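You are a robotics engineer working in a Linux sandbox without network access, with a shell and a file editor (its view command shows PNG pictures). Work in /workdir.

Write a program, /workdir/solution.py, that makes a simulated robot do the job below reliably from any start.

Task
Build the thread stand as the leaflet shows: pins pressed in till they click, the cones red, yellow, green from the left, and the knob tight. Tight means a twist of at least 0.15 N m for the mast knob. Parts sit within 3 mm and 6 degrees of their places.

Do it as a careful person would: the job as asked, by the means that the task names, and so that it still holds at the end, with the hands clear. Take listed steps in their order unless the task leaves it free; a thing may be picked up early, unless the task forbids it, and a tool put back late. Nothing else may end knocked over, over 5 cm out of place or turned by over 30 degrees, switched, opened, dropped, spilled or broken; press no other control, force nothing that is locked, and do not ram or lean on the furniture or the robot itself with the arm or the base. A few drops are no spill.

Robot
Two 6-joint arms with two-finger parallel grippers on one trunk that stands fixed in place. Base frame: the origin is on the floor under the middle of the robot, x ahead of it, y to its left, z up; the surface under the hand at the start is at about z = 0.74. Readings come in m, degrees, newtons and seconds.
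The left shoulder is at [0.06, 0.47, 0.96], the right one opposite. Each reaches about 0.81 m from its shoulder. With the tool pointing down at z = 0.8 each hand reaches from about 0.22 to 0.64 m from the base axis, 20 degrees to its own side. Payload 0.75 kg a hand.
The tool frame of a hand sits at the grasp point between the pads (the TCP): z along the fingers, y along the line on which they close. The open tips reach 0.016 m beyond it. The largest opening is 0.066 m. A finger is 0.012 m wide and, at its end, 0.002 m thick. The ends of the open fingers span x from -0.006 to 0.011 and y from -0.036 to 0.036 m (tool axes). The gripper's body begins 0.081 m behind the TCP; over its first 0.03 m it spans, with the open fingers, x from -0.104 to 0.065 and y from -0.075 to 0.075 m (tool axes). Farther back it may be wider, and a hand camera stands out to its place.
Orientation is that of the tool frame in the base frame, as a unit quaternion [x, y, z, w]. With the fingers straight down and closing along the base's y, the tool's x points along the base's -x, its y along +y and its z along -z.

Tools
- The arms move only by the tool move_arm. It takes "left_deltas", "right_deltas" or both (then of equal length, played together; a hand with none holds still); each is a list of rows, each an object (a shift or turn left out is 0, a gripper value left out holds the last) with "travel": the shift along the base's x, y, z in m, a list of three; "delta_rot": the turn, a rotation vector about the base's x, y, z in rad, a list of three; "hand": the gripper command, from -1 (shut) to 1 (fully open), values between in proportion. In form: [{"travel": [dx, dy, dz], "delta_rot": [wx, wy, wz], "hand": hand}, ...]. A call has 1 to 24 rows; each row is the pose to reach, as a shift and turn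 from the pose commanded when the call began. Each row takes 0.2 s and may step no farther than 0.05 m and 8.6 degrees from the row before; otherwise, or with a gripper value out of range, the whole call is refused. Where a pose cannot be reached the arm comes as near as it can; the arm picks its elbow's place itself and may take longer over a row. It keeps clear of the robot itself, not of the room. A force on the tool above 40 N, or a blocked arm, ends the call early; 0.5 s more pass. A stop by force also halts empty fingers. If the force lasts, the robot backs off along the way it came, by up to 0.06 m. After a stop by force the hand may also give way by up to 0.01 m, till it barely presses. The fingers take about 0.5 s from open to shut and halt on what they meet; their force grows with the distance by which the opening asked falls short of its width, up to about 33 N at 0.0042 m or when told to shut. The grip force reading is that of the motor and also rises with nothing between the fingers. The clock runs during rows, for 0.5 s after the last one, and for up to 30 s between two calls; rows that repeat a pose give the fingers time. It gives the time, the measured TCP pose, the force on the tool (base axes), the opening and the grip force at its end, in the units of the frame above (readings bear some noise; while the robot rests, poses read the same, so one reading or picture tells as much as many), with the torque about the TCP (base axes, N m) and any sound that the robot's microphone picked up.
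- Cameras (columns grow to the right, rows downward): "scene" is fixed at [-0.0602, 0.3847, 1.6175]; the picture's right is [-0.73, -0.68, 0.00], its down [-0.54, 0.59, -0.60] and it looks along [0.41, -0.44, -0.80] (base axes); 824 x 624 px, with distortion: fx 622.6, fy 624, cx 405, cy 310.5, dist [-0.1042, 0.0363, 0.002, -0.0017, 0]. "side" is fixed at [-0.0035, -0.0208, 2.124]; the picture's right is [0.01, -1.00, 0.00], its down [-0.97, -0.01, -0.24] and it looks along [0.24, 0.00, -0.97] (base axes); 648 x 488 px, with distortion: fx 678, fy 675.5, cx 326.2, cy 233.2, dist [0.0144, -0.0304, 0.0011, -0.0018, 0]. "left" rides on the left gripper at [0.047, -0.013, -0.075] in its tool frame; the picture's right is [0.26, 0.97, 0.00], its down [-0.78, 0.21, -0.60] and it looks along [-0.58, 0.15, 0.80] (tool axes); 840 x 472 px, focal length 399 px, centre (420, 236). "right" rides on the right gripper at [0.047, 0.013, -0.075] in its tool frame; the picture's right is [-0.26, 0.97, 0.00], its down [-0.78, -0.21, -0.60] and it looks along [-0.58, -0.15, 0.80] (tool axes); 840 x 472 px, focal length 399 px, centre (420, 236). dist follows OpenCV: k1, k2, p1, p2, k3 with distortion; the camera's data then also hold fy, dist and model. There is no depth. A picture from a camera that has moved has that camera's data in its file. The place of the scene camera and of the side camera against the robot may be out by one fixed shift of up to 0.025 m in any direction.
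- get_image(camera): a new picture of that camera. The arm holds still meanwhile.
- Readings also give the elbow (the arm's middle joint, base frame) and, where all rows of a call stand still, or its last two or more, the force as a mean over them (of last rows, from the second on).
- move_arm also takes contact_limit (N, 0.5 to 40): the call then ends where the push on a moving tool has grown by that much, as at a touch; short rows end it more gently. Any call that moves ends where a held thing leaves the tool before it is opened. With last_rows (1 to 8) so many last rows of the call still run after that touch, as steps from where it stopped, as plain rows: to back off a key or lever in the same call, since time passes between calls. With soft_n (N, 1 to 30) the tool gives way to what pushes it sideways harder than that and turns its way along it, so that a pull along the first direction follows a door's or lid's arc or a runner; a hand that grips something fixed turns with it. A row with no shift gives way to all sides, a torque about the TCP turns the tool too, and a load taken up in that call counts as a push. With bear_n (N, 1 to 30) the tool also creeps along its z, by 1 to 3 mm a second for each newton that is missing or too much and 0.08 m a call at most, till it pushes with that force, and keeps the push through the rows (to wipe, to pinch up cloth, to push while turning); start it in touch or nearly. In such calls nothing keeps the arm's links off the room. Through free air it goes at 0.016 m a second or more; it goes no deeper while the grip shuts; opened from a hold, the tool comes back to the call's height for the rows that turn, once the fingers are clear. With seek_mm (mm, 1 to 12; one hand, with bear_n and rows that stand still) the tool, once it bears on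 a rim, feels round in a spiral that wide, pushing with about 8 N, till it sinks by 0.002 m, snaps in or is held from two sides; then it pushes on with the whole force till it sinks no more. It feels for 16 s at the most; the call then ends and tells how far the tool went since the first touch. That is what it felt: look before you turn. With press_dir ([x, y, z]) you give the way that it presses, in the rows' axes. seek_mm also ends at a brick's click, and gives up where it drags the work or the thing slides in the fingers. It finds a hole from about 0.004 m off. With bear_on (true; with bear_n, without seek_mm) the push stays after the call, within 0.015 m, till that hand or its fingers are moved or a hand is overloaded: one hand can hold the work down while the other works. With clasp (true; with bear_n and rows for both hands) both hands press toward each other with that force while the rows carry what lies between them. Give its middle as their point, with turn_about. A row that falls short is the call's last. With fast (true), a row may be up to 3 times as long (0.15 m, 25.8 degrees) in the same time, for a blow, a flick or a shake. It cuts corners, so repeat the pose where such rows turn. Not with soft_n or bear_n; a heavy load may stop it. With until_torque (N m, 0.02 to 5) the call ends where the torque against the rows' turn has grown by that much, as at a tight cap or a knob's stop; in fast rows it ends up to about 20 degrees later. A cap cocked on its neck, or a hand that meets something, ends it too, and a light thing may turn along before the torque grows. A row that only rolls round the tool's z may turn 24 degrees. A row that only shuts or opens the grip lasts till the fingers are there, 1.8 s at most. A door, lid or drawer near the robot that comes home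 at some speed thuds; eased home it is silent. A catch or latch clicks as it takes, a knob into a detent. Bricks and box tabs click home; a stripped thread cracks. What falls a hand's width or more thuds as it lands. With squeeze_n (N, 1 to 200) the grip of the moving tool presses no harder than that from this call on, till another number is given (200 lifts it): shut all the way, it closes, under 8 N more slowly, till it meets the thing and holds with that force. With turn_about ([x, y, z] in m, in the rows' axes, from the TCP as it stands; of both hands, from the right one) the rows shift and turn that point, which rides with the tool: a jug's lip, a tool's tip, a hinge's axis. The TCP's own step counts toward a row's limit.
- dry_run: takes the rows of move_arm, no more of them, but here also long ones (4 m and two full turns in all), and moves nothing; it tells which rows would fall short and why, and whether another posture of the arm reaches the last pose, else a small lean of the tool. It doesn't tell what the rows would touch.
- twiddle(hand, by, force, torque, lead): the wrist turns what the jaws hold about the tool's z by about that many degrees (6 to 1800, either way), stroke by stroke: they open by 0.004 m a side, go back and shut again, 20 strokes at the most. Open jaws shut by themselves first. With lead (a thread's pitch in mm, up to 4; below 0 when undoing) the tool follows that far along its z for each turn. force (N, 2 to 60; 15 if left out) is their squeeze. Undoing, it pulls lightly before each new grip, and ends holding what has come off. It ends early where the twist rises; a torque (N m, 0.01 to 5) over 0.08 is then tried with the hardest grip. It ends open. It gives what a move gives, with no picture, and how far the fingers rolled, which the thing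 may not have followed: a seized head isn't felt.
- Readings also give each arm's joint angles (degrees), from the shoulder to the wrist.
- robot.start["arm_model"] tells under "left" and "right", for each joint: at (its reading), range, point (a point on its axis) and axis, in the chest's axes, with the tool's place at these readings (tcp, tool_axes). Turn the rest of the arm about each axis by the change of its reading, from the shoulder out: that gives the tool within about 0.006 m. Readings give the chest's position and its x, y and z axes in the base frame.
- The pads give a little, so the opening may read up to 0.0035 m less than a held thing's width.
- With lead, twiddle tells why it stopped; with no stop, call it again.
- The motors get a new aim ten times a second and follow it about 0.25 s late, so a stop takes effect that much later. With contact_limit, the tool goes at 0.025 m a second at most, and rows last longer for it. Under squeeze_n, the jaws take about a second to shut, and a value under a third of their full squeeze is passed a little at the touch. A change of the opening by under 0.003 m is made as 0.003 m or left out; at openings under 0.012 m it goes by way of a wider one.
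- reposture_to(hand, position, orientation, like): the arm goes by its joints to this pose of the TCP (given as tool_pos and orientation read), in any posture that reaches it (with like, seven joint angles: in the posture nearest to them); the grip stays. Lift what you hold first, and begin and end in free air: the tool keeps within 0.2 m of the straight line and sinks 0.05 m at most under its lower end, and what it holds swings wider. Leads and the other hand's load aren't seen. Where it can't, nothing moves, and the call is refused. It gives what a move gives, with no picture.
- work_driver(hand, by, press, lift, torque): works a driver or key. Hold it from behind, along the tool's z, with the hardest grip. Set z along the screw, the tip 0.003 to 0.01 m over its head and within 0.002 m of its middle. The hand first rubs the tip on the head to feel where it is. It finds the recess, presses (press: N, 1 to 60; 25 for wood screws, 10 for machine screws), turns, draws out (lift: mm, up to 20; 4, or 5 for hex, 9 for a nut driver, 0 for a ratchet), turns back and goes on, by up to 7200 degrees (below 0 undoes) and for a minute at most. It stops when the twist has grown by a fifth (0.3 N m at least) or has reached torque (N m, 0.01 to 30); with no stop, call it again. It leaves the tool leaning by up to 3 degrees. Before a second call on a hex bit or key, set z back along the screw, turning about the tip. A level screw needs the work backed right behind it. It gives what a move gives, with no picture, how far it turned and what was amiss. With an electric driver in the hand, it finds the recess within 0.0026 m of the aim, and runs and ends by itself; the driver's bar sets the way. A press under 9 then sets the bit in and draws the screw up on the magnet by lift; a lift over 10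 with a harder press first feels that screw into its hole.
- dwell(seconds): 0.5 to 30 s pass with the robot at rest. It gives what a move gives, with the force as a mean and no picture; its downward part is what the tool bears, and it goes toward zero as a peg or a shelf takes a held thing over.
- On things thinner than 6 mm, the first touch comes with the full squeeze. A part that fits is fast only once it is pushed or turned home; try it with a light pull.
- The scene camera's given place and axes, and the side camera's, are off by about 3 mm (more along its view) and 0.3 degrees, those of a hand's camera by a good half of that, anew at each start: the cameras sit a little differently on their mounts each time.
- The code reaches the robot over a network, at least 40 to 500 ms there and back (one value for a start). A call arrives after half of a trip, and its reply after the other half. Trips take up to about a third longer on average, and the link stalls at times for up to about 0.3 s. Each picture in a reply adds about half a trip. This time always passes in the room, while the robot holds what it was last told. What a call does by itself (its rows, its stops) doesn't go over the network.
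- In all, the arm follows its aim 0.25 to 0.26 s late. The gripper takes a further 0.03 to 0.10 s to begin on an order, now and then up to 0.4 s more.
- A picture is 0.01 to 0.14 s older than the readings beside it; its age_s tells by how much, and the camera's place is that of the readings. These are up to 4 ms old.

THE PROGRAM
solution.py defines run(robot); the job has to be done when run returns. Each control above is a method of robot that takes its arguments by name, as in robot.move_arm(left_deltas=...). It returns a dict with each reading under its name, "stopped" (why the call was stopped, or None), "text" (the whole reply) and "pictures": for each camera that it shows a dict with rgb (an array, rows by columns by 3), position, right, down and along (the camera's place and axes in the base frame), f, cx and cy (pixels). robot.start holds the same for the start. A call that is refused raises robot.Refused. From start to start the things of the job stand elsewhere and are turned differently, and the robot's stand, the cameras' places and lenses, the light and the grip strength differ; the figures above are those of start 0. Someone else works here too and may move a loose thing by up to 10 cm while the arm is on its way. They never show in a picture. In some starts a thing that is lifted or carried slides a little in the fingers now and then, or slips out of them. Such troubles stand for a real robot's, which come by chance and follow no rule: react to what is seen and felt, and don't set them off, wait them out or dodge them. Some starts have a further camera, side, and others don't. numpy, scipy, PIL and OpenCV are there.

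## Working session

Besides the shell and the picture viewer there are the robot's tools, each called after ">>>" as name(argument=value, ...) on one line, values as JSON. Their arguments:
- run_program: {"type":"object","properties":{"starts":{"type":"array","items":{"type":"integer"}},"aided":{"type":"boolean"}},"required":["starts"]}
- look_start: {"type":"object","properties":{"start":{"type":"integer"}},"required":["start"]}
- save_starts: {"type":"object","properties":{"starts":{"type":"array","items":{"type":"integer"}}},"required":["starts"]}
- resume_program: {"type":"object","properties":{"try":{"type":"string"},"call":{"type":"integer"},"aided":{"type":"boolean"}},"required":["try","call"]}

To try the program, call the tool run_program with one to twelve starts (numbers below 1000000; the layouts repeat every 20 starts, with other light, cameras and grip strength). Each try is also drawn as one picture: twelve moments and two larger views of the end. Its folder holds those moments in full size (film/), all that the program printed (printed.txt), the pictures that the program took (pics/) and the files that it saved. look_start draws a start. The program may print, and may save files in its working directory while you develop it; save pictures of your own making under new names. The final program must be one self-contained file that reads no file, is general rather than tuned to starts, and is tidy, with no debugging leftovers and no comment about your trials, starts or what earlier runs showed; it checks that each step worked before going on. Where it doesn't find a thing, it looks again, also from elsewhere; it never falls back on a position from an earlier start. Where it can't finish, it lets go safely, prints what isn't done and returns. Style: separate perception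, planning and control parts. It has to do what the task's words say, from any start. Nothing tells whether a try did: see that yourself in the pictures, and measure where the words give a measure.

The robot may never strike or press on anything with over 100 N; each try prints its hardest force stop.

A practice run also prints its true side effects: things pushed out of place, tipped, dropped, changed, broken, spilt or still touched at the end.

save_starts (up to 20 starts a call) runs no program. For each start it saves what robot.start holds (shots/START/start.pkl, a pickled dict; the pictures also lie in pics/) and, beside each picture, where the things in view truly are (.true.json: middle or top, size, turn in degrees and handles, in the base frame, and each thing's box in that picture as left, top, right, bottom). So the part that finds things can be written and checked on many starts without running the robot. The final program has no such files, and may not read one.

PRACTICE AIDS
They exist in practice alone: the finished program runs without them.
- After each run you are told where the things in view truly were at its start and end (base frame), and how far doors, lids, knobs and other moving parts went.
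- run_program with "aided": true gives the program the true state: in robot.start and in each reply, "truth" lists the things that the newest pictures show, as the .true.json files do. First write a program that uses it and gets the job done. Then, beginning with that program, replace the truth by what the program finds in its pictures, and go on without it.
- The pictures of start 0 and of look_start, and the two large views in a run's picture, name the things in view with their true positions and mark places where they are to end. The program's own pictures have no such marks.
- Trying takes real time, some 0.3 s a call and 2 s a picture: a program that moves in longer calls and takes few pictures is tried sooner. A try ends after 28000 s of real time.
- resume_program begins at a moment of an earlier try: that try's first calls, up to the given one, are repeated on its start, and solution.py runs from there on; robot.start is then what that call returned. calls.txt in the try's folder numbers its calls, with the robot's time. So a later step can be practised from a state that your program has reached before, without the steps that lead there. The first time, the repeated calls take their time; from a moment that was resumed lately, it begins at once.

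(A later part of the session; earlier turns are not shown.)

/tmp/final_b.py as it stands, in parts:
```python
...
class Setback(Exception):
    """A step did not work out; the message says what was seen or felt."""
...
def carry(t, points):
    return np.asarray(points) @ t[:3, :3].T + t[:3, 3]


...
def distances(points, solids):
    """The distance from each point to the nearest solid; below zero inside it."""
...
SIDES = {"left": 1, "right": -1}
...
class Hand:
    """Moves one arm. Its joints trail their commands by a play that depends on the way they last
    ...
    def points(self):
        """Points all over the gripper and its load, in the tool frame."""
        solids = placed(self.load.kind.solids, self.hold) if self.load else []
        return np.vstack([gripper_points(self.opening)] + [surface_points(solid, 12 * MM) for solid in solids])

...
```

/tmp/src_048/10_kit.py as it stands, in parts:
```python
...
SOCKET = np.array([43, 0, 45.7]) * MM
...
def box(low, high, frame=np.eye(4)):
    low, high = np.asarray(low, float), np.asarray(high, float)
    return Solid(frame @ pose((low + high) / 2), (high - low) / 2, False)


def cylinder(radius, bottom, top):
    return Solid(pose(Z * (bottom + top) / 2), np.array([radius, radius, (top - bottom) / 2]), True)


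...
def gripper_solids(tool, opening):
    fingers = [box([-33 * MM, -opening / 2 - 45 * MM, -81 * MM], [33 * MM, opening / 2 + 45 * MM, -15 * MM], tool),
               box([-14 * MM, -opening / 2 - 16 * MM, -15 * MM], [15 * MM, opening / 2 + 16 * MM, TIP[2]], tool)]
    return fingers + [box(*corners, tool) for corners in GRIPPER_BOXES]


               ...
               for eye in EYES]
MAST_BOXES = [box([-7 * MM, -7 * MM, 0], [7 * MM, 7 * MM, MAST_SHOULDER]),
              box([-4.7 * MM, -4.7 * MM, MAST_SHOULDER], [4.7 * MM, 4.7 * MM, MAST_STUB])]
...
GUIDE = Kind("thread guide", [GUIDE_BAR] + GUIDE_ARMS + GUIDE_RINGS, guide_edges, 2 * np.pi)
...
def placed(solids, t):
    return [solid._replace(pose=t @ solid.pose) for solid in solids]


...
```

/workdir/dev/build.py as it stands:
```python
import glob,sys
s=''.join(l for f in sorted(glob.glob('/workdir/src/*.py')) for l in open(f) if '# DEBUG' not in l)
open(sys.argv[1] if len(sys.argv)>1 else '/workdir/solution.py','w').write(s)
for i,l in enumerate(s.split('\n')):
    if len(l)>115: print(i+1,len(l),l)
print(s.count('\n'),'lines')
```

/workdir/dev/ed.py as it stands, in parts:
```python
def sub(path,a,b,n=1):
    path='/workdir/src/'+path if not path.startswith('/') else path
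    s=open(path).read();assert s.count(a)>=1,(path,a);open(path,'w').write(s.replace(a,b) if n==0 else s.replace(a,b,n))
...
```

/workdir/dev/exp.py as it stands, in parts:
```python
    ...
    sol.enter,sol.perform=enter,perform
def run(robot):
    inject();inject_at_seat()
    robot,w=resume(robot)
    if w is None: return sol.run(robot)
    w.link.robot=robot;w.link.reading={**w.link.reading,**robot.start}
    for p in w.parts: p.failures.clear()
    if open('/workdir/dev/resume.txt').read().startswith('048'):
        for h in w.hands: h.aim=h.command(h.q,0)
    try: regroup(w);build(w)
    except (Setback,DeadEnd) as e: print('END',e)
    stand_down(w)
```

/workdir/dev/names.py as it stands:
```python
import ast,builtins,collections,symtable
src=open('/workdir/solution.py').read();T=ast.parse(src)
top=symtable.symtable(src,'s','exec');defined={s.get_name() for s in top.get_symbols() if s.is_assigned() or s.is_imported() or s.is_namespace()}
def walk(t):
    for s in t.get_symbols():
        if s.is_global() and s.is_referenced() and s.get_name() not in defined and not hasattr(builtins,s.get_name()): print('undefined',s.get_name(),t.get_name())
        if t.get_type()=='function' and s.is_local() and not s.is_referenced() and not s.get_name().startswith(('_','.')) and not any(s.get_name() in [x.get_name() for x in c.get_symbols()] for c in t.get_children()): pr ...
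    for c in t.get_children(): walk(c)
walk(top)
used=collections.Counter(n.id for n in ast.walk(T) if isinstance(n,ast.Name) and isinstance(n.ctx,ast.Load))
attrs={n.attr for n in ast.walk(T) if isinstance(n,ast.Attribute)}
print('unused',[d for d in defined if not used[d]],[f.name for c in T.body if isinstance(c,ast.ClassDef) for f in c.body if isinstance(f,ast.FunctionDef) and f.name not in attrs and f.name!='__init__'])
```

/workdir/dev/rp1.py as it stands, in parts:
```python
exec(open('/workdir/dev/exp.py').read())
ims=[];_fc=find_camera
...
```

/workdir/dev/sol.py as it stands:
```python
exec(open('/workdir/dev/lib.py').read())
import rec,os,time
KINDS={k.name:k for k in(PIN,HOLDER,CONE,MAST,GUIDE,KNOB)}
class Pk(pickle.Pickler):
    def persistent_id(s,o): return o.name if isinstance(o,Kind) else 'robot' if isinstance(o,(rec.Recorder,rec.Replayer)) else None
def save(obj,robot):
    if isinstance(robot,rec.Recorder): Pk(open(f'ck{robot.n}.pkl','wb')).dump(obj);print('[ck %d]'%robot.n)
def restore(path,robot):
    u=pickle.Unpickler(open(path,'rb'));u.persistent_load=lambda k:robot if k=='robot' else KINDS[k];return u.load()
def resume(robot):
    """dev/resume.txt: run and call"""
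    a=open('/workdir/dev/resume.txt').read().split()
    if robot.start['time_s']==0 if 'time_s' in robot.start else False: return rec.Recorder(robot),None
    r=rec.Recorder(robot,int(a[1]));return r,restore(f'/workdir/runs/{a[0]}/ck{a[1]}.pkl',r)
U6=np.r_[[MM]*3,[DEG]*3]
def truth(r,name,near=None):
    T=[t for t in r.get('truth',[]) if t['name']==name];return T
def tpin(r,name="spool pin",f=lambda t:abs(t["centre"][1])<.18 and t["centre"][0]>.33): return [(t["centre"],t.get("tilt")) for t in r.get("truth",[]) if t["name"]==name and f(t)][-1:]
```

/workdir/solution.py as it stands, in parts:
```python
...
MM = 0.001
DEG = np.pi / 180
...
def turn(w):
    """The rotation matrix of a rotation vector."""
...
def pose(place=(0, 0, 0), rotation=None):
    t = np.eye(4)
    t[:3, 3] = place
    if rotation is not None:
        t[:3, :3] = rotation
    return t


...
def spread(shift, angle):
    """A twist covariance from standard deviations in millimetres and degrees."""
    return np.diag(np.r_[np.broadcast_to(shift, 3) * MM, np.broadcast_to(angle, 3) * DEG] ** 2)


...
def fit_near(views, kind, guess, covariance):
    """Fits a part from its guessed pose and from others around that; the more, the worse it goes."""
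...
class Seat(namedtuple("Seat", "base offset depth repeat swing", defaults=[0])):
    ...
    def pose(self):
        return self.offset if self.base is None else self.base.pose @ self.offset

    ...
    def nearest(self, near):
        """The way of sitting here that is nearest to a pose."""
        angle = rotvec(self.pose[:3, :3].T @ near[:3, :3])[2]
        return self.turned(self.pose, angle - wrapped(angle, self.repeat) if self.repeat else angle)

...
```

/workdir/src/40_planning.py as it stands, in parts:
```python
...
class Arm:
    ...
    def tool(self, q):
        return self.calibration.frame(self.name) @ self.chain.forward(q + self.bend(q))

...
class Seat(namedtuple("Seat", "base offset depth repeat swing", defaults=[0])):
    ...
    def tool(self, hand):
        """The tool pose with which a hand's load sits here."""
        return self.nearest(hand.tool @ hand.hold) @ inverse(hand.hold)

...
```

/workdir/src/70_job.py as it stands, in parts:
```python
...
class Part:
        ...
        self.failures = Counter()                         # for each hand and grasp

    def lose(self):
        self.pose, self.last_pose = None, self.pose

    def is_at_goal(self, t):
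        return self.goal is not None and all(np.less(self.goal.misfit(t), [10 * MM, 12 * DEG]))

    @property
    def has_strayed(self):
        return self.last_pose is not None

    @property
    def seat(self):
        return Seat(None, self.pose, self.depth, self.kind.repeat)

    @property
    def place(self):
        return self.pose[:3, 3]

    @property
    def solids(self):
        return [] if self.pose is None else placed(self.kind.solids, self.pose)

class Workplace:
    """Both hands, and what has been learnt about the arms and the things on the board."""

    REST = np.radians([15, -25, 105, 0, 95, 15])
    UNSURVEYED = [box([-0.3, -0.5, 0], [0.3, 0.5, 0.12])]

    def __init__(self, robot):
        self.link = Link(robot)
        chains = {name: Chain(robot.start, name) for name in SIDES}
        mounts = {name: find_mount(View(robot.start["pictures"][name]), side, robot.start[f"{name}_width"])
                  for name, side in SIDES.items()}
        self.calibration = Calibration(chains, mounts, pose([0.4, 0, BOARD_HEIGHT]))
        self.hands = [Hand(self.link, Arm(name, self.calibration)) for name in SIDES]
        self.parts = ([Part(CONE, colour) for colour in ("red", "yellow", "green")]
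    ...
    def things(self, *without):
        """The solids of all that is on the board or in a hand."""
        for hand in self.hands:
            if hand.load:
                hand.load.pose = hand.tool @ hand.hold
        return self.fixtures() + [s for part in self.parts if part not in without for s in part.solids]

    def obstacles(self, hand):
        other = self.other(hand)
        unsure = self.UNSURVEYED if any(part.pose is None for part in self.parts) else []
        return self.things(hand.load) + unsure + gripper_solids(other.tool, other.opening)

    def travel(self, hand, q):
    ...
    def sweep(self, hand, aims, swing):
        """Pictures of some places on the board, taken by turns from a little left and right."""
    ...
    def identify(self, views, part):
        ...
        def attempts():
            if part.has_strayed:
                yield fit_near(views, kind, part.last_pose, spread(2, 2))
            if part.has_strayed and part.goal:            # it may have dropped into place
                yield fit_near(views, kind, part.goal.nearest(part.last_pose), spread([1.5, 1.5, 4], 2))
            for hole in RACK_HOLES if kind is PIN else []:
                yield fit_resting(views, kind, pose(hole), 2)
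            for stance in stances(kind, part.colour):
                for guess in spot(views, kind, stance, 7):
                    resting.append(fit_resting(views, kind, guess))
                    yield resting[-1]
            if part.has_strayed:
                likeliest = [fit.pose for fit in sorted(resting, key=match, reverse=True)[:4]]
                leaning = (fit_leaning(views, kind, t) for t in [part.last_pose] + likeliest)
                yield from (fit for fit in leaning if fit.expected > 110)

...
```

```bash
cd /workdir; python - <<'E'
import sys;sys.path.insert(0,'dev')
from ed import *
sub('70_job.py','[10 * MM, 12 * DEG]))','[16 * MM, 35 * DEG]))')
sub('70_job.py','''    UNSURVEYED = [box([-0.3, -0.5, 0], [0.3, 0.5, 0.12])]
''','''    OVER_BOARD = box([-0.3, -0.5, 0], [0.3, 0.5, 0.12])
    AROUND_MAST = placed([cylinder(0.11, 0, 0.235)], pose(SOCKET * X))[0]
''')
sub('70_job.py','''        other = self.other(hand)
        unsure = self.UNSURVEYED if any(part.pose is None for part in self.parts) else []
        return self.things(hand.load) + unsure + gripper_solids(other.tool, other.opening)
''','''        """What a hand must keep off; that includes the spaces in which lost parts may be."""
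        other, lost = self.other(hand), [part for part in self.parts if part.pose is None]
        unsure = [self.OVER_BOARD for _ in lost[:1]] + [self.AROUND_MAST for part in lost if part.may_hang]
        return self.things(hand.load) + unsure + gripper_solids(other.tool, other.opening)
''')
sub('70_job.py','''    @property
    def seat(self):
''','''    @property
    def may_hang(self):
        """Whether it could have been caught by the mast's stud if it fell."""
        return self.kind is GUIDE and self.goal is not None and self.goal.base is not None

    @property
    def seat(self):
''')
sub('70_job.py','''                yield fit_near(views, kind, part.goal.nearest(part.last_pose), spread([1.5, 1.5, 4], 2))
''','''                yield fit_near(views, kind, part.goal.nearest(part.last_pose), spread([1.5, 1.5, 4], 2))
            if part.may_hang:
                yield fit_near(views, kind, part.goal.pose @ HANGING, spread(3, 6))
''')
sub('10_kit.py','''MAST_BOXES = [''','''HANGING = pose(12 * MM * Z, turn(-Y * 27 * DEG))          # the guide on the stud with its eyes down, against its seat
MAST_BOXES = [''')
E
grep -n "UNSURVEYED" src/*.py; echo "exec(open('/workdir/dev/exp.py').read())" > solution.py; echo "055_start62 915" > dev/resume.txt
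python - <<'E'
s=open('/workdir/dev/exp.py').read()
print(s[s.index('def run(robot)'):])
E
```

```text
def run(robot):
    inject();inject_at_seat()
    robot,w=resume(robot)
    if w is None: return sol.run(robot)
    w.link.robot=robot;w.link.reading={**w.link.reading,**robot.start}
    for p in w.parts: p.failures.clear()
    if open('/workdir/dev/resume.txt').read().startswith('048'):
        for h in w.hands: h.aim=h.command(h.q,0)
    try: regroup(w);build(w)
    except (Setback,DeadEnd) as e: print('END',e)
    stand_down(w)
```

>>> resume_program(try="055_start62", call=915, aided=true)

```text
start 62: the program ran to its end; ended at 2151 s after 344 calls; force stops 0; side effects: none; picture: runs/056_start62/film.png
truly, at the start (base frame, m): cone holder middle [0.382, -0.091, 0.764], turned 100.0 degrees; serger cone middle [0.468, 0.26, 0.801], turned 82.0 degrees; cone holder middle [0.303, -0.29, 0.764], turned 126.0 degrees; serger cone middle [0.485, 0.384, 0.801], turned 158.0 degrees; cone holder middle [0.416, -0.18, 0.764], turned -155.0 degrees; serger cone middle [0.34, 0.3, 0.801], turned -90.0 degrees; square mast middle [0.48, -0.188, 0.766], turned 1.0 degrees; thread guide middle [0.559, -0.185, 0.763], turned 90.0 degrees; spool pin middle [0.32, -0.12, 0.795], turned -90.0 degrees; spool pin middle [0.32, -0.18, 0.795], turned -90.0 degrees; spool pin middle [0.32, -0.24, 0.795], turned -90.0 degrees; mast knob middle [0.396, 0.372, 0.757], turned 105.0 degrees; stand base middle [0.422, 0.08, 0.772], turned -90.0 degrees; cone stand board middle [0.43, 0.08, 0.751], turned -90.0 degrees; thread stand leaflet middle [0.675, 0.08, 0.883], turned -90.0 degrees
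truly, at the end (base frame, m): cone holder middle [0.403, 0.165, 0.78], turned 95.0 degrees; serger cone middle [0.402, 0.165, 0.817], turned 66.0 degrees; cone holder middle [0.403, -0.006, 0.78], turned 16.0 degrees; serger cone middle [0.402, 0.081, 0.817], turned 128.0 degrees; cone holder middle [0.402, 0.08, 0.78], turned -112.0 degrees; serger cone middle [0.402, -0.006, 0.817], turned -44.0 degrees; square mast middle [0.465, 0.08, 0.868], turned 90.0 degrees; thread guide middle [0.436, 0.081, 0.954], turned -91.0 degrees; spool pin middle [0.402, 0.165, 0.798], turned -17.0 degrees; spool pin middle [0.402, 0.08, 0.798], turned 53.0 degrees; spool pin middle [0.402, -0.005, 0.798], turned -76.0 degrees; mast knob middle [0.465, 0.08, 0.967], turned -66.0 degrees; orange t-shirt middle [0.421, 0.626, 0.777], its own corners (two of the hem, then the upper outer ends) [[0.425, 0.547, 0.746], [0.417, 0.619, 0.746], [0.519, 0.675, 0.746], [0.344, 0.571, 0.746]], the middle of its top edge [0.444, 0.71, 0.75], 20% lying open; dryer basket middle [0.43, 0.623, 0.785], turned 0.0 degrees
Setback: injected drop
```

```bash
cd /workdir; grep -v "lower\|stroke" runs/056_start62/dbg.txt | cut -c1-220 | tail -40
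```

```text
   width 0.0229 hold err [ 0.81 -0.02 -0.57 -0.01  0.3   0.22]
   sight thread guide 0.82 351 [ 0.39  0.44 -0.16  0.25 -0.45 -0.02] [1, 0, 0] s002
   sight thread guide 0.88 231 [ 0.13  0.49 -0.62  0.02 -0.64  0.61] [1, 1] s003
   sight thread guide 0.78 91 [-1.12 -0.59  0.24  0.16  0.24 -0.21] [0] s004
   width 0.0229 hold err [ 0.39  0.29  0.9  -0.07  0.1  -0.52]
   sight thread guide 0.82 345 [ 0.11 -0.28  1.14 -0.36  0.23 -0.3 ] [0, 0, 0] s005
   sight mast 0.79 90 [ 0.21 -0.18  0.44 -0.17 -0.14 -0.  ] [0, 0, 0] s006
  FAULT over 982
  SETBACK 982 injected drop
      try 0.85 980 [ 42.56  -1.21 216.5 ] -0.22270840570859415 True
   identify thread guide [(0.85, 28, 980)]
   found thread guide 0.85 [ 44.61  -1.23 212.71] 28.45648842964341 s007
  fetch thread guide left 0.43 0.36 [ 49.2   18.46  86.85 -17.63  41.93 -41.32] [ 40.89  32.44  61.69   7.68  73.05 -53.74] 
   sight thread guide 0.83 130 [0.05 1.04 0.16 0.25 0.23 0.19] [0] s008
   width 0.023 hold err [ 1.88 -1.76  0.74  0.58  0.15 -0.33]
   sight thread guide 0.83 324 [ 0.12 -1.45 -0.8  -0.15  1.29 -0.64] [0, 0, 0] s009
   sight mast 0.76 80 [-0.06  0.03  0.2  -0.03  0.11  0.  ] [0, 0, 0] s010
    peck [0. 0. 0.] [ 0.27  0.24 25.32] 3.0
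   sight thread guide 0.85 280 [ 0.07 -0.13  0.65 -0.05 -0.65  0.19] [1, 0] s011
   seated [ 0.07 -0.13  0.65 -0.05 -0.65  0.19] mid [ 0.03 -0.12] 1069
STEP 11 knob 1069 1755.2
  fetch knob left 0.74 0.36 [ 26.25  25.22 118.29 -23.36  41.24 128.34] [ 44.73  31.66  60.6    0.27  70.3  -18.77] 
   sight knob 0.65 59 [-0.47  0.92  0.12  0.06 -0.02 -0.  ] [0] s012
   width 0.0278 hold err [ 0.52 -1.01 -0.38  0.71  0.38 -0.06]
   sight knob 0.65 98 [ 0.42  0.08 -0.42 -0.46 -0.41  0.01] [0, 0, 0] s013
   sight mast 0.74 103 [-0.12 -0.02  0.   -0.17  0.19  0.01] [0, 0, 0] s014
    peck [0. 0. 0.] [ 0.51  0.01 17.29] 1.6
   sight knob 0.75 130 [-0.61 -0.7  -0.02 -0.48 -0.84  0.  ] [1, 0] s015
   seated [-0.58 -0.68  7.59 -0.48 -0.84  0.01] mid [-0.67 -0.59] 1108
   sight knob 0.65 59 [-0.07  0.53  0.5  -0.24 -0.76  0.01] [0] s016
   width 0.0288 hold err [ 0.3  -0.41 -0.6  -0.14 -0.46  0.24]
   arc 80.0 -75.0 8.297679231555943
   sight mast 0.66 183 [-0.21  0.14 -0.   -0.66  0.55 -2.36] [1, 0, 0] s017
   sight thread guide 0.84 355 [-1.69 -1.65  1.15  0.45 -1.29 -2.24] [1, 0, 0] s018
   sight knob 0.68 100 [-1.65 -1.19  1.26  0.32 -0.71  0.  ] [1, 0, 0] s019
   top [-0.09  0.57] -4.6 [0.13 0.56 8.7 ] ([0.465, 0.081, 0.967], 0, -70.0) ([0.436, 0.083, 0.954], 0, -95.0)
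   sight mast 0.83 172 [-0.08  0.33 -0.   -0.32  0.48  3.15] [1, 0, 0] s020
   sight thread guide 0.85 331 [-1.32 -1.71  1.32  0.35 -1.01 -1.74] [1, 0, 0] s021
   sight knob 0.75 169 [-1.81 -1.53  1.55  0.25 -0.53  0.  ] [1, 0, 0] s022
   top [ 0.1  -0.31] -0.9 [-0.42  0.23  8.83] ([0.465, 0.08, 0.967], 0, -66.0) ([0.436, 0.081, 0.954], 0, -91.0)
```

```bash
cd /workdir; cat > /tmp/ko.py <<'E'
import sys;sys.path.insert(0,'/workdir/dev')
import sol
from sol import *
w,V=restore('runs/055_start62/rc1017.pkl',None)
g=[p for p in w.parts if p.kind is GUIDE][0]
true=placed(GUIDE.solids,g.goal.pose@HANGING)
Q={h.name:h.q for h in w.hands}
Hand.q=property(lambda s:Q[s.name])
worst=[1]
def move(s,path,step=0,**o):
    if path is None: raise Setback('no way')
    worst[0]=min(worst[0],min(min(distances(carry(s.arm.tool(q),s.points()),true)) for q in path));Q[s.name]=path[-1]
Hand.move=move
Workplace.look=lambda s,h:0
spots=[(0.08,0.06),(-0.07,0.05),(-0.07, 0.19), (0.08, 0.2), (0.08, 0.33), (-0.07, 0.32)]
for keep in (1,0):
  if not keep: Part.may_hang=False
  for swing in np.radians([20,-45,70,-10,45]):
    for h in w.hands:
        side=SIDES[h.name];worst[0]=1
        aims=2*[g.last_pose[:3,3]]+[np.array([x,side*y,.02]) for x,y in spots]
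        try: n=len(w.sweep(h,aims,side*swing))
        except Setback as e: n=str(e)
        print(keep,round(swing/DEG),h.name,n,round(worst[0]/MM))
E
python /tmp/ko.py
```

```text
1 20 left 8 34
1 20 right 8 24
1 -45 left 8 34
1 -45 right 8 37
1 70 left 8 34
1 70 right 8 24
1 -10 left 8 33
1 -10 right 8 24
1 45 left 8 34
1 45 right 8 24
0 20 left 8 5
0 20 right 8 27
0 -45 left 8 1
0 -45 right 8 21
0 70 left 8 -3
0 70 right 8 2
0 -10 left 8 -1
0 -10 right 8 24
0 45 left 8 -3
0 45 right 8 2
```

```bash
cd /workdir; python dev/build.py; wc -l solution.py; awk 'length>120' solution.py | wc -l; grep -n -i "dbg\|debug\|truth\|open(" solution.py; python dev/names.py 2>&1 | tail -12; python -c "import solution; print('ok')"; cp solution.py /tmp/final_c.py; rm -rf /tmp/src_057; cp -r src /tmp/src_057; md5sum solution.py; diff /tmp/final_b.py solution.py
```

```text
312 118 HANGING = pose(12 * MM * Z, turn(-Y * 27 * DEG))          # the guide on the stud with its eyes down, against its seat
2389 lines
2389 solution.py
0
unused local bearings grasps
unused local grasp grasps
unused local self timed
unused local pace timed
unused local kind loose
unused local colour loose
unused local without things
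unused local points travel
unused local solids travel
unused local detours travel
unused local in_use watch
unused [] []
ok
43bfbc279ff812c7fb765f867fbb431e  solution.py
311a312
> HANGING = pose(12 * MM * Z, turn(-Y * 27 * DEG))          # the guide on the stud with its eyes down, against its seat
1218c1219,1220
<     "cone": grasps([(0, 0, 78)], LEANING[:-3], 43, 20) + grasps([(0, 0, 62)], LEANING[-3:] + LYING, 46.5, 19),
---
>     "cone": (grasps([(0, 0, 78)], LEANING[:-3], 43, 20) + grasps([(0, 0, 62)], LEANING[-3:] + LYING, 46.5, 19)
>              + grasps([(0, 0, 36)], (90, 105, 120), 52, 14)),
1590a1593
>         self.goal = None                                  # the seat that it was last brought to
1597a1601,1603
>     def is_at_goal(self, t):
>         return self.goal is not None and all(np.less(self.goal.misfit(t), [16 * MM, 35 * DEG]))
> 
1602a1609,1613
>     def may_hang(self):
>         """Whether it could have been caught by the mast's stud if it fell."""
>         return self.kind is GUIDE and self.goal is not None and self.goal.base is not None
> 
>     @property
1619c1630,1631
<     UNSURVEYED = [box([-0.3, -0.5, 0], [0.3, 0.5, 0.12])]
---
>     OVER_BOARD = box([-0.3, -0.5, 0], [0.3, 0.5, 0.12])
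>     AROUND_MAST = placed([cylinder(0.11, 0, 0.235)], pose(SOCKET * X))[0]
1651,1652c1663,1665
<         other = self.other(hand)
<         unsure = self.UNSURVEYED if any(part.pose is None for part in self.parts) else []
---
>         """What a hand must keep off; that includes the spaces in which lost parts may be."""
>         other, lost = self.other(hand), [part for part in self.parts if part.pose is None]
>         unsure = [self.OVER_BOARD for _ in lost[:1]] + [self.AROUND_MAST for part in lost if part.may_hang]
1769a1783,1786
>             if part.has_strayed and part.goal:            # it may have dropped into place
>                 yield fit_near(views, kind, part.goal.nearest(part.last_pose), spread([1.5, 1.5, 4], 2))
>             if part.may_hang:
>                 yield fit_near(views, kind, part.goal.pose @ HANGING, spread(3, 6))
1782c1799
<             """Whether the part would rest on something there, and not be in anything."""
---
>             """Whether the part would sit or rest on something there, and not be in anything."""
1784c1801,1802
<             return (clearance(points, RESTS + others) < 3 * MM and clearance(points, others) > -4 * MM
---
>             rests = clearance(points, RESTS + others) < 3 * MM and clearance(points, others) > -4 * MM
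>             return ((rests or part.is_at_goal(t))
1814c1832,1833
<                 part.pose, part.depth = fit.pose, 0 if moved else part.depth
---
>                 part.depth = part.goal.depth if part.is_at_goal(fit.pose) else 0 if moved else part.depth
>                 part.pose = fit.pose
1944a1964
>     part.goal = seat
2320a2341
>     work.link.sounds.clear()
```

```bash
cd /workdir; python - <<'E'
import sys;sys.path.insert(0,'dev')
from ed import *
sub('10_kit.py','# the guide on the stud with its eyes down, against its seat','# the guide on its seat, if it catches on the stud')
E
python dev/build.py; python -c "import solution; print('ok')"; cp solution.py /tmp/final_c.py; rm -rf /tmp/src_057; cp -r src /tmp/src_057; md5sum solution.py; grep -n "#" solution.py | grep -v "====" | grep -i "run\|start\|tri[ae]\|earlier"
```

```text
2389 lines
ok
5ececd83288642a5f0c1fd51c10b22e4  solution.py
1870:# For the parts that slide on, in millimetres: how far aside they may start, how far past the first
```

>>> run_program(starts=[64,65,66,67,68,69,70,71,72,73], aided=false)

```text
start 64: the program ran to its end; ended at 1806 s after 1063 calls; force stops 0; side effects: none; picture: runs/057_start64/film.png
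truly, at the start (base frame, m): cone holder middle [0.317, -0.068, 0.764], turned 83.0 degrees; serger cone middle [0.437, 0.358, 0.801], turned -32.0 degrees; cone holder middle [0.395, -0.19, 0.764], turned -90.0 degrees; serger cone middle [0.544, 0.388, 0.801], turned 28.0 degrees; cone holder middle [0.374, -0.28, 0.764], turned 124.0 degrees; serger cone middle [0.34, 0.3, 0.801], turned -90.0 degrees; square mast middle [0.48, -0.188, 0.766], turned -2.0 degrees; thread guide middle [0.559, -0.185, 0.763], turned 90.0 degrees; spool pin middle [0.32, -0.12, 0.795], turned -90.0 degrees; spool pin middle [0.32, -0.18, 0.795], turned -90.0 degrees; spool pin middle [0.32, -0.24, 0.795], turned -90.0 degrees; mast knob middle [0.33, 0.39, 0.757], turned -90.0 degrees; stand base middle [0.422, 0.08, 0.772], turned -90.0 degrees; cone stand board middle [0.43, 0.08, 0.751], turned -90.0 degrees; thread stand leaflet middle [0.675, 0.08, 0.883], turned -90.0 degrees
truly, at the end (base frame, m): cone holder middle [0.403, 0.164, 0.78], turned 88.0 degrees; serger cone middle [0.403, 0.165, 0.817], turned -62.0 degrees; cone holder middle [0.402, 0.08, 0.78], turned -92.0 degrees; serger cone middle [0.403, 0.079, 0.817], turned -2.0 degrees; cone holder middle [0.402, -0.005, 0.78], turned 28.0 degrees; serger cone middle [0.402, -0.004, 0.817], turned -61.0 degrees; square mast middle [0.465, 0.08, 0.868], turned 89.0 degrees; thread guide middle [0.436, 0.08, 0.954], turned -90.0 degrees; spool pin middle [0.402, 0.165, 0.798], turned -122.0 degrees; spool pin middle [0.402, 0.08, 0.798], turned -18.0 degrees; spool pin middle [0.402, -0.005, 0.798], turned -47.0 degrees; mast knob middle [0.465, 0.08, 0.967], turned 102.0 degrees; orange t-shirt middle [0.421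, 0.626, 0.777], its own corners (two of the hem, then the upper outer ends) [[0.425, 0.547, 0.746], [0.417, 0.619, 0.746], [0.519, 0.675, 0.746], [0.344, 0.571, 0.746]], the middle of its top edge [0.444, 0.71, 0.75], 20% lying open; dryer basket middle [0.43, 0.623, 0.785], turned 0.0 degrees
Setback: the fingers closed to 0 mm on the holder
The thread stand is built.

start 65: the program ran to its end; ended at 1809 s after 1146 calls; force stops 0; side effects: none; picture: runs/057_start65/film.png
truly, at the start (base frame, m): cone holder middle [0.341, -0.147, 0.764], turned 38.0 degrees; serger cone middle [0.381, 0.229, 0.801], turned -113.0 degrees; cone holder middle [0.387, -0.254, 0.764], turned -177.0 degrees; serger cone middle [0.484, 0.272, 0.801], turned -139.0 degrees; cone holder middle [0.345, -0.31, 0.764], turned -90.0 degrees; serger cone middle [0.266, 0.223, 0.801], turned 42.0 degrees; square mast middle [0.43, -0.238, 0.766], turned 4.0 degrees; thread guide middle [0.509, -0.235, 0.763], turned 90.0 degrees; spool pin middle [0.27, -0.17, 0.795], turned -90.0 degrees; spool pin middle [0.27, -0.23, 0.795], turned -90.0 degrees; spool pin middle [0.27, -0.29, 0.795], turned -90.0 degrees; mast knob middle [0.352, 0.328, 0.757], turned 153.0 degrees; stand base middle [0.372, 0.03, 0.772], turned -90.0 degrees; cone stand board middle [0.38, 0.03, 0.751], turned -90.0 degrees; thread stand leaflet middle [0.625, 0.03, 0.883], turned -90.0 degrees
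truly, at the end (base frame, m): cone holder middle [0.353, 0.114, 0.78], turned -1.0 degrees; serger cone middle [0.352, 0.115, 0.817], turned -128.0 degrees; cone holder middle [0.353, -0.054, 0.78], turned -124.0 degrees; serger cone middle [0.352, 0.03, 0.817], turned -169.0 degrees; cone holder middle [0.352, 0.03, 0.78], turned 42.0 degrees; serger cone middle [0.353, -0.055, 0.817], turned -36.0 degrees; square mast middle [0.416, 0.03, 0.868], turned 0.0 degrees; thread guide middle [0.386, 0.03, 0.954], turned -90.0 degrees; spool pin middle [0.352, 0.115, 0.798], turned -152.0 degrees; spool pin middle [0.352, 0.03, 0.798], turned -133.0 degrees; spool pin middle [0.352, -0.055, 0.797], turned -77.0 degrees; mast knob middle [0.415, 0.03, 0.967], turned -5.0 degrees; orange t-shirt middle [0.371, 0.576, 0.777], its own corners (two of the hem, then the upper outer ends) [[0.375, 0.497, 0.746], [0.367, 0.569, 0.746], [0.469, 0.625, 0.746], [0.294, 0.521, 0.746]], the middle of its top edge [0.394, 0.66, 0.75], 20% lying open; dryer basket middle [0.38, 0.573, 0.785], turned 0.0 degrees
Setback: the yellow cone is 2.2 mm and 1 degrees off
Setback: the green cone is 1.9 mm and 0 degrees off
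Setback: the left arm has no way to its goal
The thread stand is built.

start 66: the program ran to its end; ended at 1946 s after 1124 calls; force stops 0; side effects: none; picture: runs/057_start66/film.png
truly, at the start (base frame, m): cone holder middle [0.422, -0.105, 0.764], turned 93.0 degrees; serger cone middle [0.418, 0.356, 0.801], turned 77.0 degrees; cone holder middle [0.429, -0.186, 0.764], turned 99.0 degrees; serger cone middle [0.582, 0.382, 0.801], turned 145.0 degrees; cone holder middle [0.356, -0.29, 0.764], turned 113.0 degrees; serger cone middle [0.391, 0.281, 0.801], turned 88.0 degrees; square mast middle [0.48, -0.188, 0.766], turned -2.0 degrees; thread guide middle [0.559, -0.185, 0.763], turned 90.0 degrees; spool pin middle [0.32, -0.12, 0.795], turned -90.0 degrees; spool pin middle [0.32, -0.18, 0.795], turned -90.0 degrees; spool pin middle [0.32, -0.24, 0.795], turned -90.0 degrees; mast knob middle [0.33, 0.39, 0.757], turned -90.0 degrees; stand base middle [0.422, 0.08, 0.772], turned -90.0 degrees; cone stand board middle [0.43, 0.08, 0.751], turned -90.0 degrees; thread stand leaflet middle [0.675, 0.08, 0.883], turned -90.0 degrees
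truly, at the end (base frame, m): serger cone middle [0.403, 0.164, 0.817], turned 48.0 degrees; serger cone middle [0.403, 0.08, 0.817], turned 129.0 degrees; serger cone middle [0.401, -0.006, 0.817], turned 42.0 degrees; square mast middle [0.466, 0.08, 0.868], turned 90.0 degrees; thread guide middle [0.437, 0.079, 0.954], turned -90.0 degrees; mast knob middle [0.466, 0.08, 0.967], turned 123.0 degrees; orange t-shirt middle [0.421, 0.626, 0.777], its own corners (two of the hem, then the upper outer ends) [[0.425, 0.547, 0.746], [0.417, 0.619, 0.746], [0.519, 0.675, 0.746], [0.344, 0.571, 0.746]], the middle of its top edge [0.444, 0.71, 0.75], 20% lying open; dryer basket middle [0.43, 0.623, 0.785], turned 0.0 degrees
The thread stand is built.

start 67: the program ran to its end; ended at 1707 s after 1052 calls; force stops 0; side effects: none; picture: runs/057_start67/film.png
truly, at the start (base frame, m): cone holder middle [0.348, -0.144, 0.764], turned -78.0 degrees; serger cone middle [0.428, 0.256, 0.801], turned 88.0 degrees; cone holder middle [0.38, -0.232, 0.764], turned 9.0 degrees; serger cone middle [0.501, 0.287, 0.801], turned 89.0 degrees; cone holder middle [0.321, -0.329, 0.764], turned -141.0 degrees; serger cone middle [0.321, 0.238, 0.801], turned -105.0 degrees; square mast middle [0.43, -0.238, 0.766], turned 3.0 degrees; thread guide middle [0.509, -0.235, 0.763], turned 90.0 degrees; spool pin middle [0.27, -0.17, 0.795], turned -90.0 degrees; spool pin middle [0.27, -0.23, 0.795], turned -90.0 degrees; spool pin middle [0.27, -0.29, 0.795], turned -90.0 degrees; mast knob middle [0.346, 0.311, 0.757], turned -54.0 degrees; stand base middle [0.372, 0.03, 0.772], turned -90.0 degrees; cone stand board middle [0.38, 0.03, 0.751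], turned -90.0 degrees; thread stand leaflet middle [0.627, 0.041, 0.883], turned -90.0 degrees
truly, at the end (base frame, m): cone holder middle [0.352, 0.115, 0.78], turned 163.0 degrees; serger cone middle [0.352, 0.116, 0.817], turned 57.0 degrees; cone holder middle [0.352, 0.03, 0.78], turned 100.0 degrees; serger cone middle [0.352, 0.03, 0.817], turned 59.0 degrees; cone holder middle [0.352, -0.054, 0.78], turned -116.0 degrees; serger cone middle [0.351, -0.053, 0.817], turned -74.0 degrees; square mast middle [0.415, 0.03, 0.868], turned 1.0 degrees; thread guide middle [0.386, 0.03, 0.954], turned -90.0 degrees; spool pin middle [0.352, 0.115, 0.798], turned -41.0 degrees; spool pin middle [0.352, 0.03, 0.798], turned -121.0 degrees; spool pin middle [0.352, -0.055, 0.798], turned -78.0 degrees; mast knob middle [0.415, 0.03, 0.967], turned -13.0 degrees; orange t-shirt middle [0.371, 0.576, 0.777], its own corners (two of the hem, then the upper outer ends) [[0.375, 0.497, 0.746], [0.367, 0.569, 0.746], [0.469, 0.625, 0.746], [0.294, 0.521, 0.746]], the middle of its top edge [0.394, 0.66, 0.75], 20% lying open; dryer basket middle [0.38, 0.573, 0.785], turned 0.0 degrees
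Setback: the left arm has no way to its goal
The thread stand is built.

start 68: the program ran to its end; ended at 2056 s after 1077 calls; force stops 0; side effects: none; picture: runs/057_start68/film.png
truly, at the start (base frame, m): cone holder middle [0.337, -0.144, 0.764], turned -117.0 degrees; serger cone middle [0.441, 0.237, 0.801], turned 26.0 degrees; cone holder middle [0.345, -0.24, 0.764], turned -90.0 degrees; serger cone middle [0.529, 0.316, 0.801], turned 30.0 degrees; cone holder middle [0.345, -0.31, 0.764], turned -90.0 degrees; serger cone middle [0.328, 0.252, 0.801], turned -148.0 degrees; square mast middle [0.43, -0.238, 0.766], turned 2.0 degrees; thread guide middle [0.509, -0.235, 0.763], turned 90.0 degrees; spool pin middle [0.27, -0.17, 0.795], turned -90.0 degrees; spool pin middle [0.27, -0.23, 0.795], turned -90.0 degrees; spool pin middle [0.27, -0.29, 0.795], turned -90.0 degrees; mast knob middle [0.332, 0.338, 0.757], turned -138.0 degrees; stand base middle [0.372, 0.03, 0.772], turned -90.0 degrees; cone stand board middle [0.38, 0.03, 0.751], turned -90.0 degrees; thread stand leaflet middle [0.625, 0.03, 0.883], turned -90.0 degrees
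truly, at the end (base frame, m): cone holder middle [0.352, 0.031, 0.78], turned -120.0 degrees; serger cone middle [0.351, 0.116, 0.817], turned -4.0 degrees; cone holder middle [0.352, 0.115, 0.78], turned 168.0 degrees; serger cone middle [0.352, 0.03, 0.817], turned 0.0 degrees; cone holder middle [0.352, -0.055, 0.78], turned -73.0 degrees; serger cone middle [0.352, -0.056, 0.817], turned -103.0 degrees; square mast middle [0.415, 0.03, 0.868], turned 1.0 degrees; thread guide middle [0.386, 0.031, 0.954], turned -90.0 degrees; spool pin middle [0.352, 0.115, 0.798], turned -152.0 degrees; spool pin middle [0.352, 0.03, 0.798], turned -121.0 degrees; spool pin middle [0.352, -0.055, 0.798], turned -73.0 degrees; mast knob middle [0.415, 0.03, 0.967], turned 74.0 degrees; orange t-shirt middle [0.371, 0.576, 0.777], its own corners (two of the hem, then the upper outer ends) [[0.375, 0.497, 0.746], [0.367, 0.569, 0.746], [0.469, 0.625, 0.746], [0.294, 0.521, 0.746]], the middle of its top edge [0.394, 0.66, 0.75], 20% lying open; dryer basket middle [0.38, 0.573, 0.785], turned 0.0 degrees
Setback: the green cone is 2.4 mm and 1 degrees off
The thread stand is built.

start 69: the program ran to its end; ended at 2107 s after 1190 calls; force stops 0; side effects: none; picture: runs/057_start69/film.png
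truly, at the start (base frame, m): cone holder middle [0.414, -0.111, 0.764], turned 36.0 degrees; serger cone middle [0.484, 0.286, 0.801], turned 85.0 degrees; cone holder middle [0.389, -0.198, 0.764], turned -70.0 degrees; serger cone middle [0.52, 0.39, 0.801], turned -90.0 degrees; cone holder middle [0.395, -0.26, 0.764], turned -90.0 degrees; serger cone middle [0.327, 0.273, 0.801], turned -14.0 degrees; square mast middle [0.48, -0.188, 0.766], turned 1.0 degrees; thread guide middle [0.559, -0.185, 0.763], turned 90.0 degrees; spool pin middle [0.32, -0.12, 0.795], turned -90.0 degrees; spool pin middle [0.32, -0.18, 0.795], turned -90.0 degrees; spool pin middle [0.32, -0.24, 0.795], turned -90.0 degrees; mast knob middle [0.437, 0.406, 0.757], turned -86.0 degrees; stand base middle [0.422, 0.08, 0.772], turned -90.0 degrees; cone stand board middle [0.43, 0.08, 0.751], turned -90.0 degrees; thread stand leaflet middle [0.675, 0.08, 0.883], turned -90.0 degrees
truly, at the end (base frame, m): cone holder middle [0.403, 0.08, 0.78], turned 74.0 degrees; serger cone middle [0.402, 0.165, 0.817], turned 65.0 degrees; cone holder middle [0.403, -0.004, 0.78], turned 94.0 degrees; serger cone middle [0.402, 0.081, 0.817], turned -119.0 degrees; cone holder middle [0.403, 0.165, 0.78], turned -91.0 degrees; serger cone middle [0.402, -0.005, 0.817], turned 34.0 degrees; square mast middle [0.465, 0.08, 0.868], turned 91.0 degrees; thread guide middle [0.436, 0.08, 0.954], turned -90.0 degrees; spool pin middle [0.402, 0.165, 0.797], turned -122.0 degrees; spool pin middle [0.402, 0.08, 0.799], turned -131.0 degrees; spool pin middle [0.402, -0.005, 0.798], turned -119.0 degrees; mast knob middle [0.465, 0.08, 0.967], turned 102.0 degrees; orange t-shirt middle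 [0.421, 0.626, 0.777], its own corners (two of the hem, then the upper outer ends) [[0.425, 0.547, 0.746], [0.417, 0.619, 0.746], [0.519, 0.675, 0.746], [0.344, 0.571, 0.746]], the middle of its top edge [0.444, 0.71, 0.75], 20% lying open; dryer basket middle [0.43, 0.623, 0.785], turned 0.0 degrees
Setback: the fingers closed to 0 mm on the holder
Setback: the green cone is 1.7 mm and 1 degrees off
Setback: the green cone is 2.1 mm and 1 degrees off
The thread stand is built.

start 70: the program ran to its end; ended at 2153 s after 1175 calls; force stops 0; side effects: none; picture: runs/057_start70/film.png
truly, at the start (base frame, m): cone holder middle [0.422, -0.213, 0.764], turned 138.0 degrees; serger cone middle [0.43, 0.247, 0.801], turned 130.0 degrees; cone holder middle [0.43, -0.277, 0.764], turned -74.0 degrees; serger cone middle [0.52, 0.29, 0.801], turned -90.0 degrees; cone holder middle [0.397, -0.349, 0.764], turned -90.0 degrees; serger cone middle [0.32, 0.192, 0.801], turned -147.0 degrees; square mast middle [0.48, -0.288, 0.766], turned -2.0 degrees; thread guide middle [0.559, -0.285, 0.763], turned 90.0 degrees; spool pin middle [0.32, -0.22, 0.795], turned -90.0 degrees; spool pin middle [0.32, -0.28, 0.795], turned -90.0 degrees; spool pin middle [0.32, -0.34, 0.795], turned -90.0 degrees; mast knob middle [0.33, 0.29, 0.757], turned -90.0 degrees; stand base middle [0.422, -0.02, 0.772], turned -90.0 degrees; cone stand board middle [0.43, -0.02, 0.751], turned -90.0 degrees; thread stand leaflet middle [0.675, -0.02, 0.883], turned -90.0 degrees
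truly, at the end (base frame, m): cone holder middle [0.403, 0.066, 0.78], turned 116.0 degrees; serger cone middle [0.402, 0.067, 0.817], turned 117.0 degrees; cone holder middle [0.402, -0.019, 0.78], turned 84.0 degrees; serger cone middle [0.402, -0.018, 0.817], turned -136.0 degrees; cone holder middle [0.401, -0.105, 0.78], turned -42.0 degrees; serger cone middle [0.401, -0.106, 0.817], turned -179.0 degrees; square mast middle [0.465, -0.02, 0.868], turned 1.0 degrees; thread guide middle [0.436, -0.02, 0.954], turned -89.0 degrees; spool pin middle [0.402, 0.065, 0.798], turned -15.0 degrees; spool pin middle [0.402, -0.02, 0.798], turned -46.0 degrees; spool pin middle [0.402, -0.105, 0.798], turned -77.0 degrees; mast knob middle [0.465, -0.02, 0.967], turned 157.0 degrees; orange t-shirt middle [0.421, 0.526, 0.777], its own corners (two of the hem, then the upper outer ends) [[0.425, 0.447, 0.746], [0.417, 0.519, 0.746], [0.519, 0.575, 0.746], [0.344, 0.471, 0.746]], the middle of its top edge [0.444, 0.61, 0.75], 20% lying open; dryer basket middle [0.43, 0.523, 0.785], turned 0.0 degrees
Setback: the red cone is 1.9 mm and 1 degrees off
The thread stand is built.

start 71: the program ran to its end; ended at 1768 s after 1014 calls; force stops 0; side effects: none; picture: runs/057_start71/film.png
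truly, at the start (base frame, m): cone holder middle [0.345, -0.12, 0.764], turned -90.0 degrees; serger cone middle [0.419, 0.291, 0.801], turned -167.0 degrees; cone holder middle [0.345, -0.19, 0.764], turned -90.0 degrees; serger cone middle [0.462, 0.405, 0.801], turned -63.0 degrees; cone holder middle [0.315, -0.273, 0.764], turned -100.0 degrees; serger cone middle [0.276, 0.315, 0.801], turned 171.0 degrees; square mast middle [0.43, -0.188, 0.766], turned -1.0 degrees; thread guide middle [0.509, -0.185, 0.763], turned 90.0 degrees; spool pin middle [0.27, -0.12, 0.795], turned -90.0 degrees; spool pin middle [0.27, -0.18, 0.795], turned -90.0 degrees; spool pin middle [0.27, -0.24, 0.795], turned -90.0 degrees; mast knob middle [0.334, 0.401, 0.757], turned 39.0 degrees; stand base middle [0.372, 0.08, 0.772], turned -90.0 degrees; cone stand board middle [0.38, 0.08, 0.751], turned -90.0 degrees; thread stand leaflet middle [0.625, 0.08, 0.883], turned -90.0 degrees
truly, at the end (base frame, m): cone holder middle [0.352, 0.08, 0.78], turned -168.0 degrees; serger cone middle [0.353, 0.164, 0.817], turned 177.0 degrees; cone holder middle [0.352, 0.165, 0.78], turned 178.0 degrees; serger cone middle [0.352, 0.081, 0.817], turned -109.0 degrees; serger cone middle [0.353, -0.005, 0.817], turned -129.0 degrees; square mast middle [0.415, 0.08, 0.868], turned 90.0 degrees; thread guide middle [0.387, 0.08, 0.954], turned -91.0 degrees; spool pin middle [0.352, 0.165, 0.798], turned -105.0 degrees; spool pin middle [0.352, 0.08, 0.798], turned -151.0 degrees; spool pin middle [0.352, -0.005, 0.798], turned -75.0 degrees; mast knob middle [0.415, 0.08, 0.967], turned -131.0 degrees; orange t-shirt middle [0.371, 0.626, 0.777], its own corners (two of the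 hem, then the upper outer ends) [[0.375, 0.547, 0.746], [0.367, 0.619, 0.746], [0.469, 0.675, 0.746], [0.294, 0.571, 0.746]], the middle of its top edge [0.394, 0.71, 0.75], 20% lying open; dryer basket middle [0.38, 0.623, 0.785], turned 0.0 degrees
The thread stand is built.

start 72: the program ran to its end; ended at 2090 s after 1150 calls; force stops 1, the hardest at 40 N; side effects: none; picture: runs/057_start72/film.png
truly, at the start (base frame, m): cone holder middle [0.343, -0.15, 0.764], turned -176.0 degrees; serger cone middle [0.365, 0.309, 0.801], turned -59.0 degrees; cone holder middle [0.345, -0.24, 0.764], turned -90.0 degrees; serger cone middle [0.47, 0.34, 0.801], turned -90.0 degrees; cone holder middle [0.345, -0.31, 0.764], turned -90.0 degrees; serger cone middle [0.269, 0.242, 0.801], turned -108.0 degrees; square mast middle [0.43, -0.238, 0.766], turned -2.0 degrees; thread guide middle [0.509, -0.235, 0.763], turned 90.0 degrees; spool pin middle [0.27, -0.17, 0.795], turned -90.0 degrees; spool pin middle [0.27, -0.23, 0.795], turned -90.0 degrees; spool pin middle [0.27, -0.29, 0.795], turned -90.0 degrees; mast knob middle [0.28, 0.34, 0.757], turned -90.0 degrees; stand base middle [0.372, 0.03, 0.772], turned -90.0 degrees; cone stand board middle [0.38, 0.03, 0.751], turned -90.0 degrees; thread stand leaflet middle [0.625, 0.03, 0.883], turned -90.0 degrees
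truly, at the end (base frame, m): cone holder middle [0.352, 0.03, 0.78], turned -120.0 degrees; serger cone middle [0.353, 0.115, 0.817], turned -72.0 degrees; cone holder middle [0.353, 0.115, 0.78], turned -45.0 degrees; serger cone middle [0.352, 0.03, 0.817], turned -135.0 degrees; cone holder middle [0.352, -0.055, 0.78], turned -73.0 degrees; serger cone middle [0.351, -0.054, 0.817], turned -61.0 degrees; square mast middle [0.415, 0.03, 0.868], turned -3.0 degrees; thread guide middle [0.386, 0.029, 0.954], turned -87.0 degrees; spool pin middle [0.352, 0.115, 0.798], turned -152.0 degrees; spool pin middle [0.352, 0.03, 0.798], turned -134.0 degrees; spool pin middle [0.352, -0.055, 0.798], turned -76.0 degrees; mast knob middle [0.415, 0.03, 0.967], turned 98.0 degrees; orange t-shirt middle [0.371, 0.576, 0.777], its own corners (two of the hem, then the upper outer ends) [[0.375, 0.497, 0.746], [0.367, 0.569, 0.746], [0.469, 0.625, 0.746], [0.294, 0.521, 0.746]], the middle of its top edge [0.394, 0.66, 0.75], 20% lying open; dryer basket middle [0.38, 0.573, 0.785], turned 0.0 degrees
Setback: the right arm stopped in row 2 (right hand): the force on the tool passed its limit at 40 N (the readings are from after the stop); the commanded pose is now the measured one
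Setback: the yellow cone is 2.2 mm and 1 degrees off
Setback: the left arm stopped in row 9 (left hand): the held thing left the tool; the commanded pose is now the measured one
Setback: the left arm stopped in row 5 (left hand): the held thing left the tool; the commanded pose is now the measured one
Setback: the green cone is 1.8 mm and 1 degrees off
Setback: the right arm stopped in row 15 (right hand): the held thing left the tool; the commanded pose is now the measured one
The thread stand is built.

start 73: the program ran to its end; ended at 1918 s after 1186 calls; force stops 1, the hardest at 40 N; side effects: none; picture: runs/057_start73/film.png
truly, at the start (base frame, m): cone holder middle [0.395, -0.22, 0.764], turned -90.0 degrees; serger cone middle [0.425, 0.178, 0.801], turned -90.0 degrees; cone holder middle [0.395, -0.29, 0.764], turned -90.0 degrees; serger cone middle [0.52, 0.29, 0.801], turned -90.0 degrees; cone holder middle [0.395, -0.36, 0.764], turned -90.0 degrees; serger cone middle [0.34, 0.2, 0.801], turned -90.0 degrees; square mast middle [0.48, -0.288, 0.766], turned 0.0 degrees; thread guide middle [0.559, -0.285, 0.763], turned 90.0 degrees; spool pin middle [0.32, -0.22, 0.795], turned -90.0 degrees; spool pin middle [0.32, -0.28, 0.795], turned -90.0 degrees; spool pin middle [0.32, -0.34, 0.795], turned -90.0 degrees; mast knob middle [0.332, 0.309, 0.757], turned 120.0 degrees; stand base middle [0.422, -0.02, 0.772], turned -90.0 degrees; cone stand board middle [0.43, -0.02, 0.751], turned -90.0 degrees; thread stand leaflet middle [0.675, -0.02, 0.883], turned -90.0 degrees
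truly, at the end (base frame, m): cone holder middle [0.402, -0.019, 0.78], turned 23.0 degrees; serger cone middle [0.402, 0.066, 0.817], turned -90.0 degrees; cone holder middle [0.402, 0.065, 0.78], turned 13.0 degrees; serger cone middle [0.402, -0.02, 0.817], turned -136.0 degrees; cone holder middle [0.402, -0.105, 0.78], turned -41.0 degrees; serger cone middle [0.401, -0.106, 0.817], turned -120.0 degrees; square mast middle [0.465, -0.02, 0.868], turned 87.0 degrees; thread guide middle [0.436, -0.02, 0.954], turned -90.0 degrees; spool pin middle [0.402, 0.065, 0.798], turned -132.0 degrees; spool pin middle [0.402, -0.02, 0.798], turned -111.0 degrees; spool pin middle [0.402, -0.105, 0.797], turned -77.0 degrees; mast knob middle [0.465, -0.02, 0.967], turned -23.0 degrees; orange t-shirt middle [0.421, 0.526, 0.777], its own corners (two of the hem, then the upper outer ends) [[0.425, 0.447, 0.746], [0.417, 0.519, 0.746], [0.519, 0.575, 0.746], [0.344, 0.471, 0.746]], the middle of its top edge [0.444, 0.61, 0.75], 20% lying open; dryer basket middle [0.43, 0.523, 0.785], turned 0.0 degrees
Setback: the left arm stopped in row 2 (left hand): the force on the tool passed its limit at 40 N (the readings are from after the stop); the commanded pose is now the measured one
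Setback: the green cone is 2.9 mm and 0 degrees off
The thread stand is built.
```

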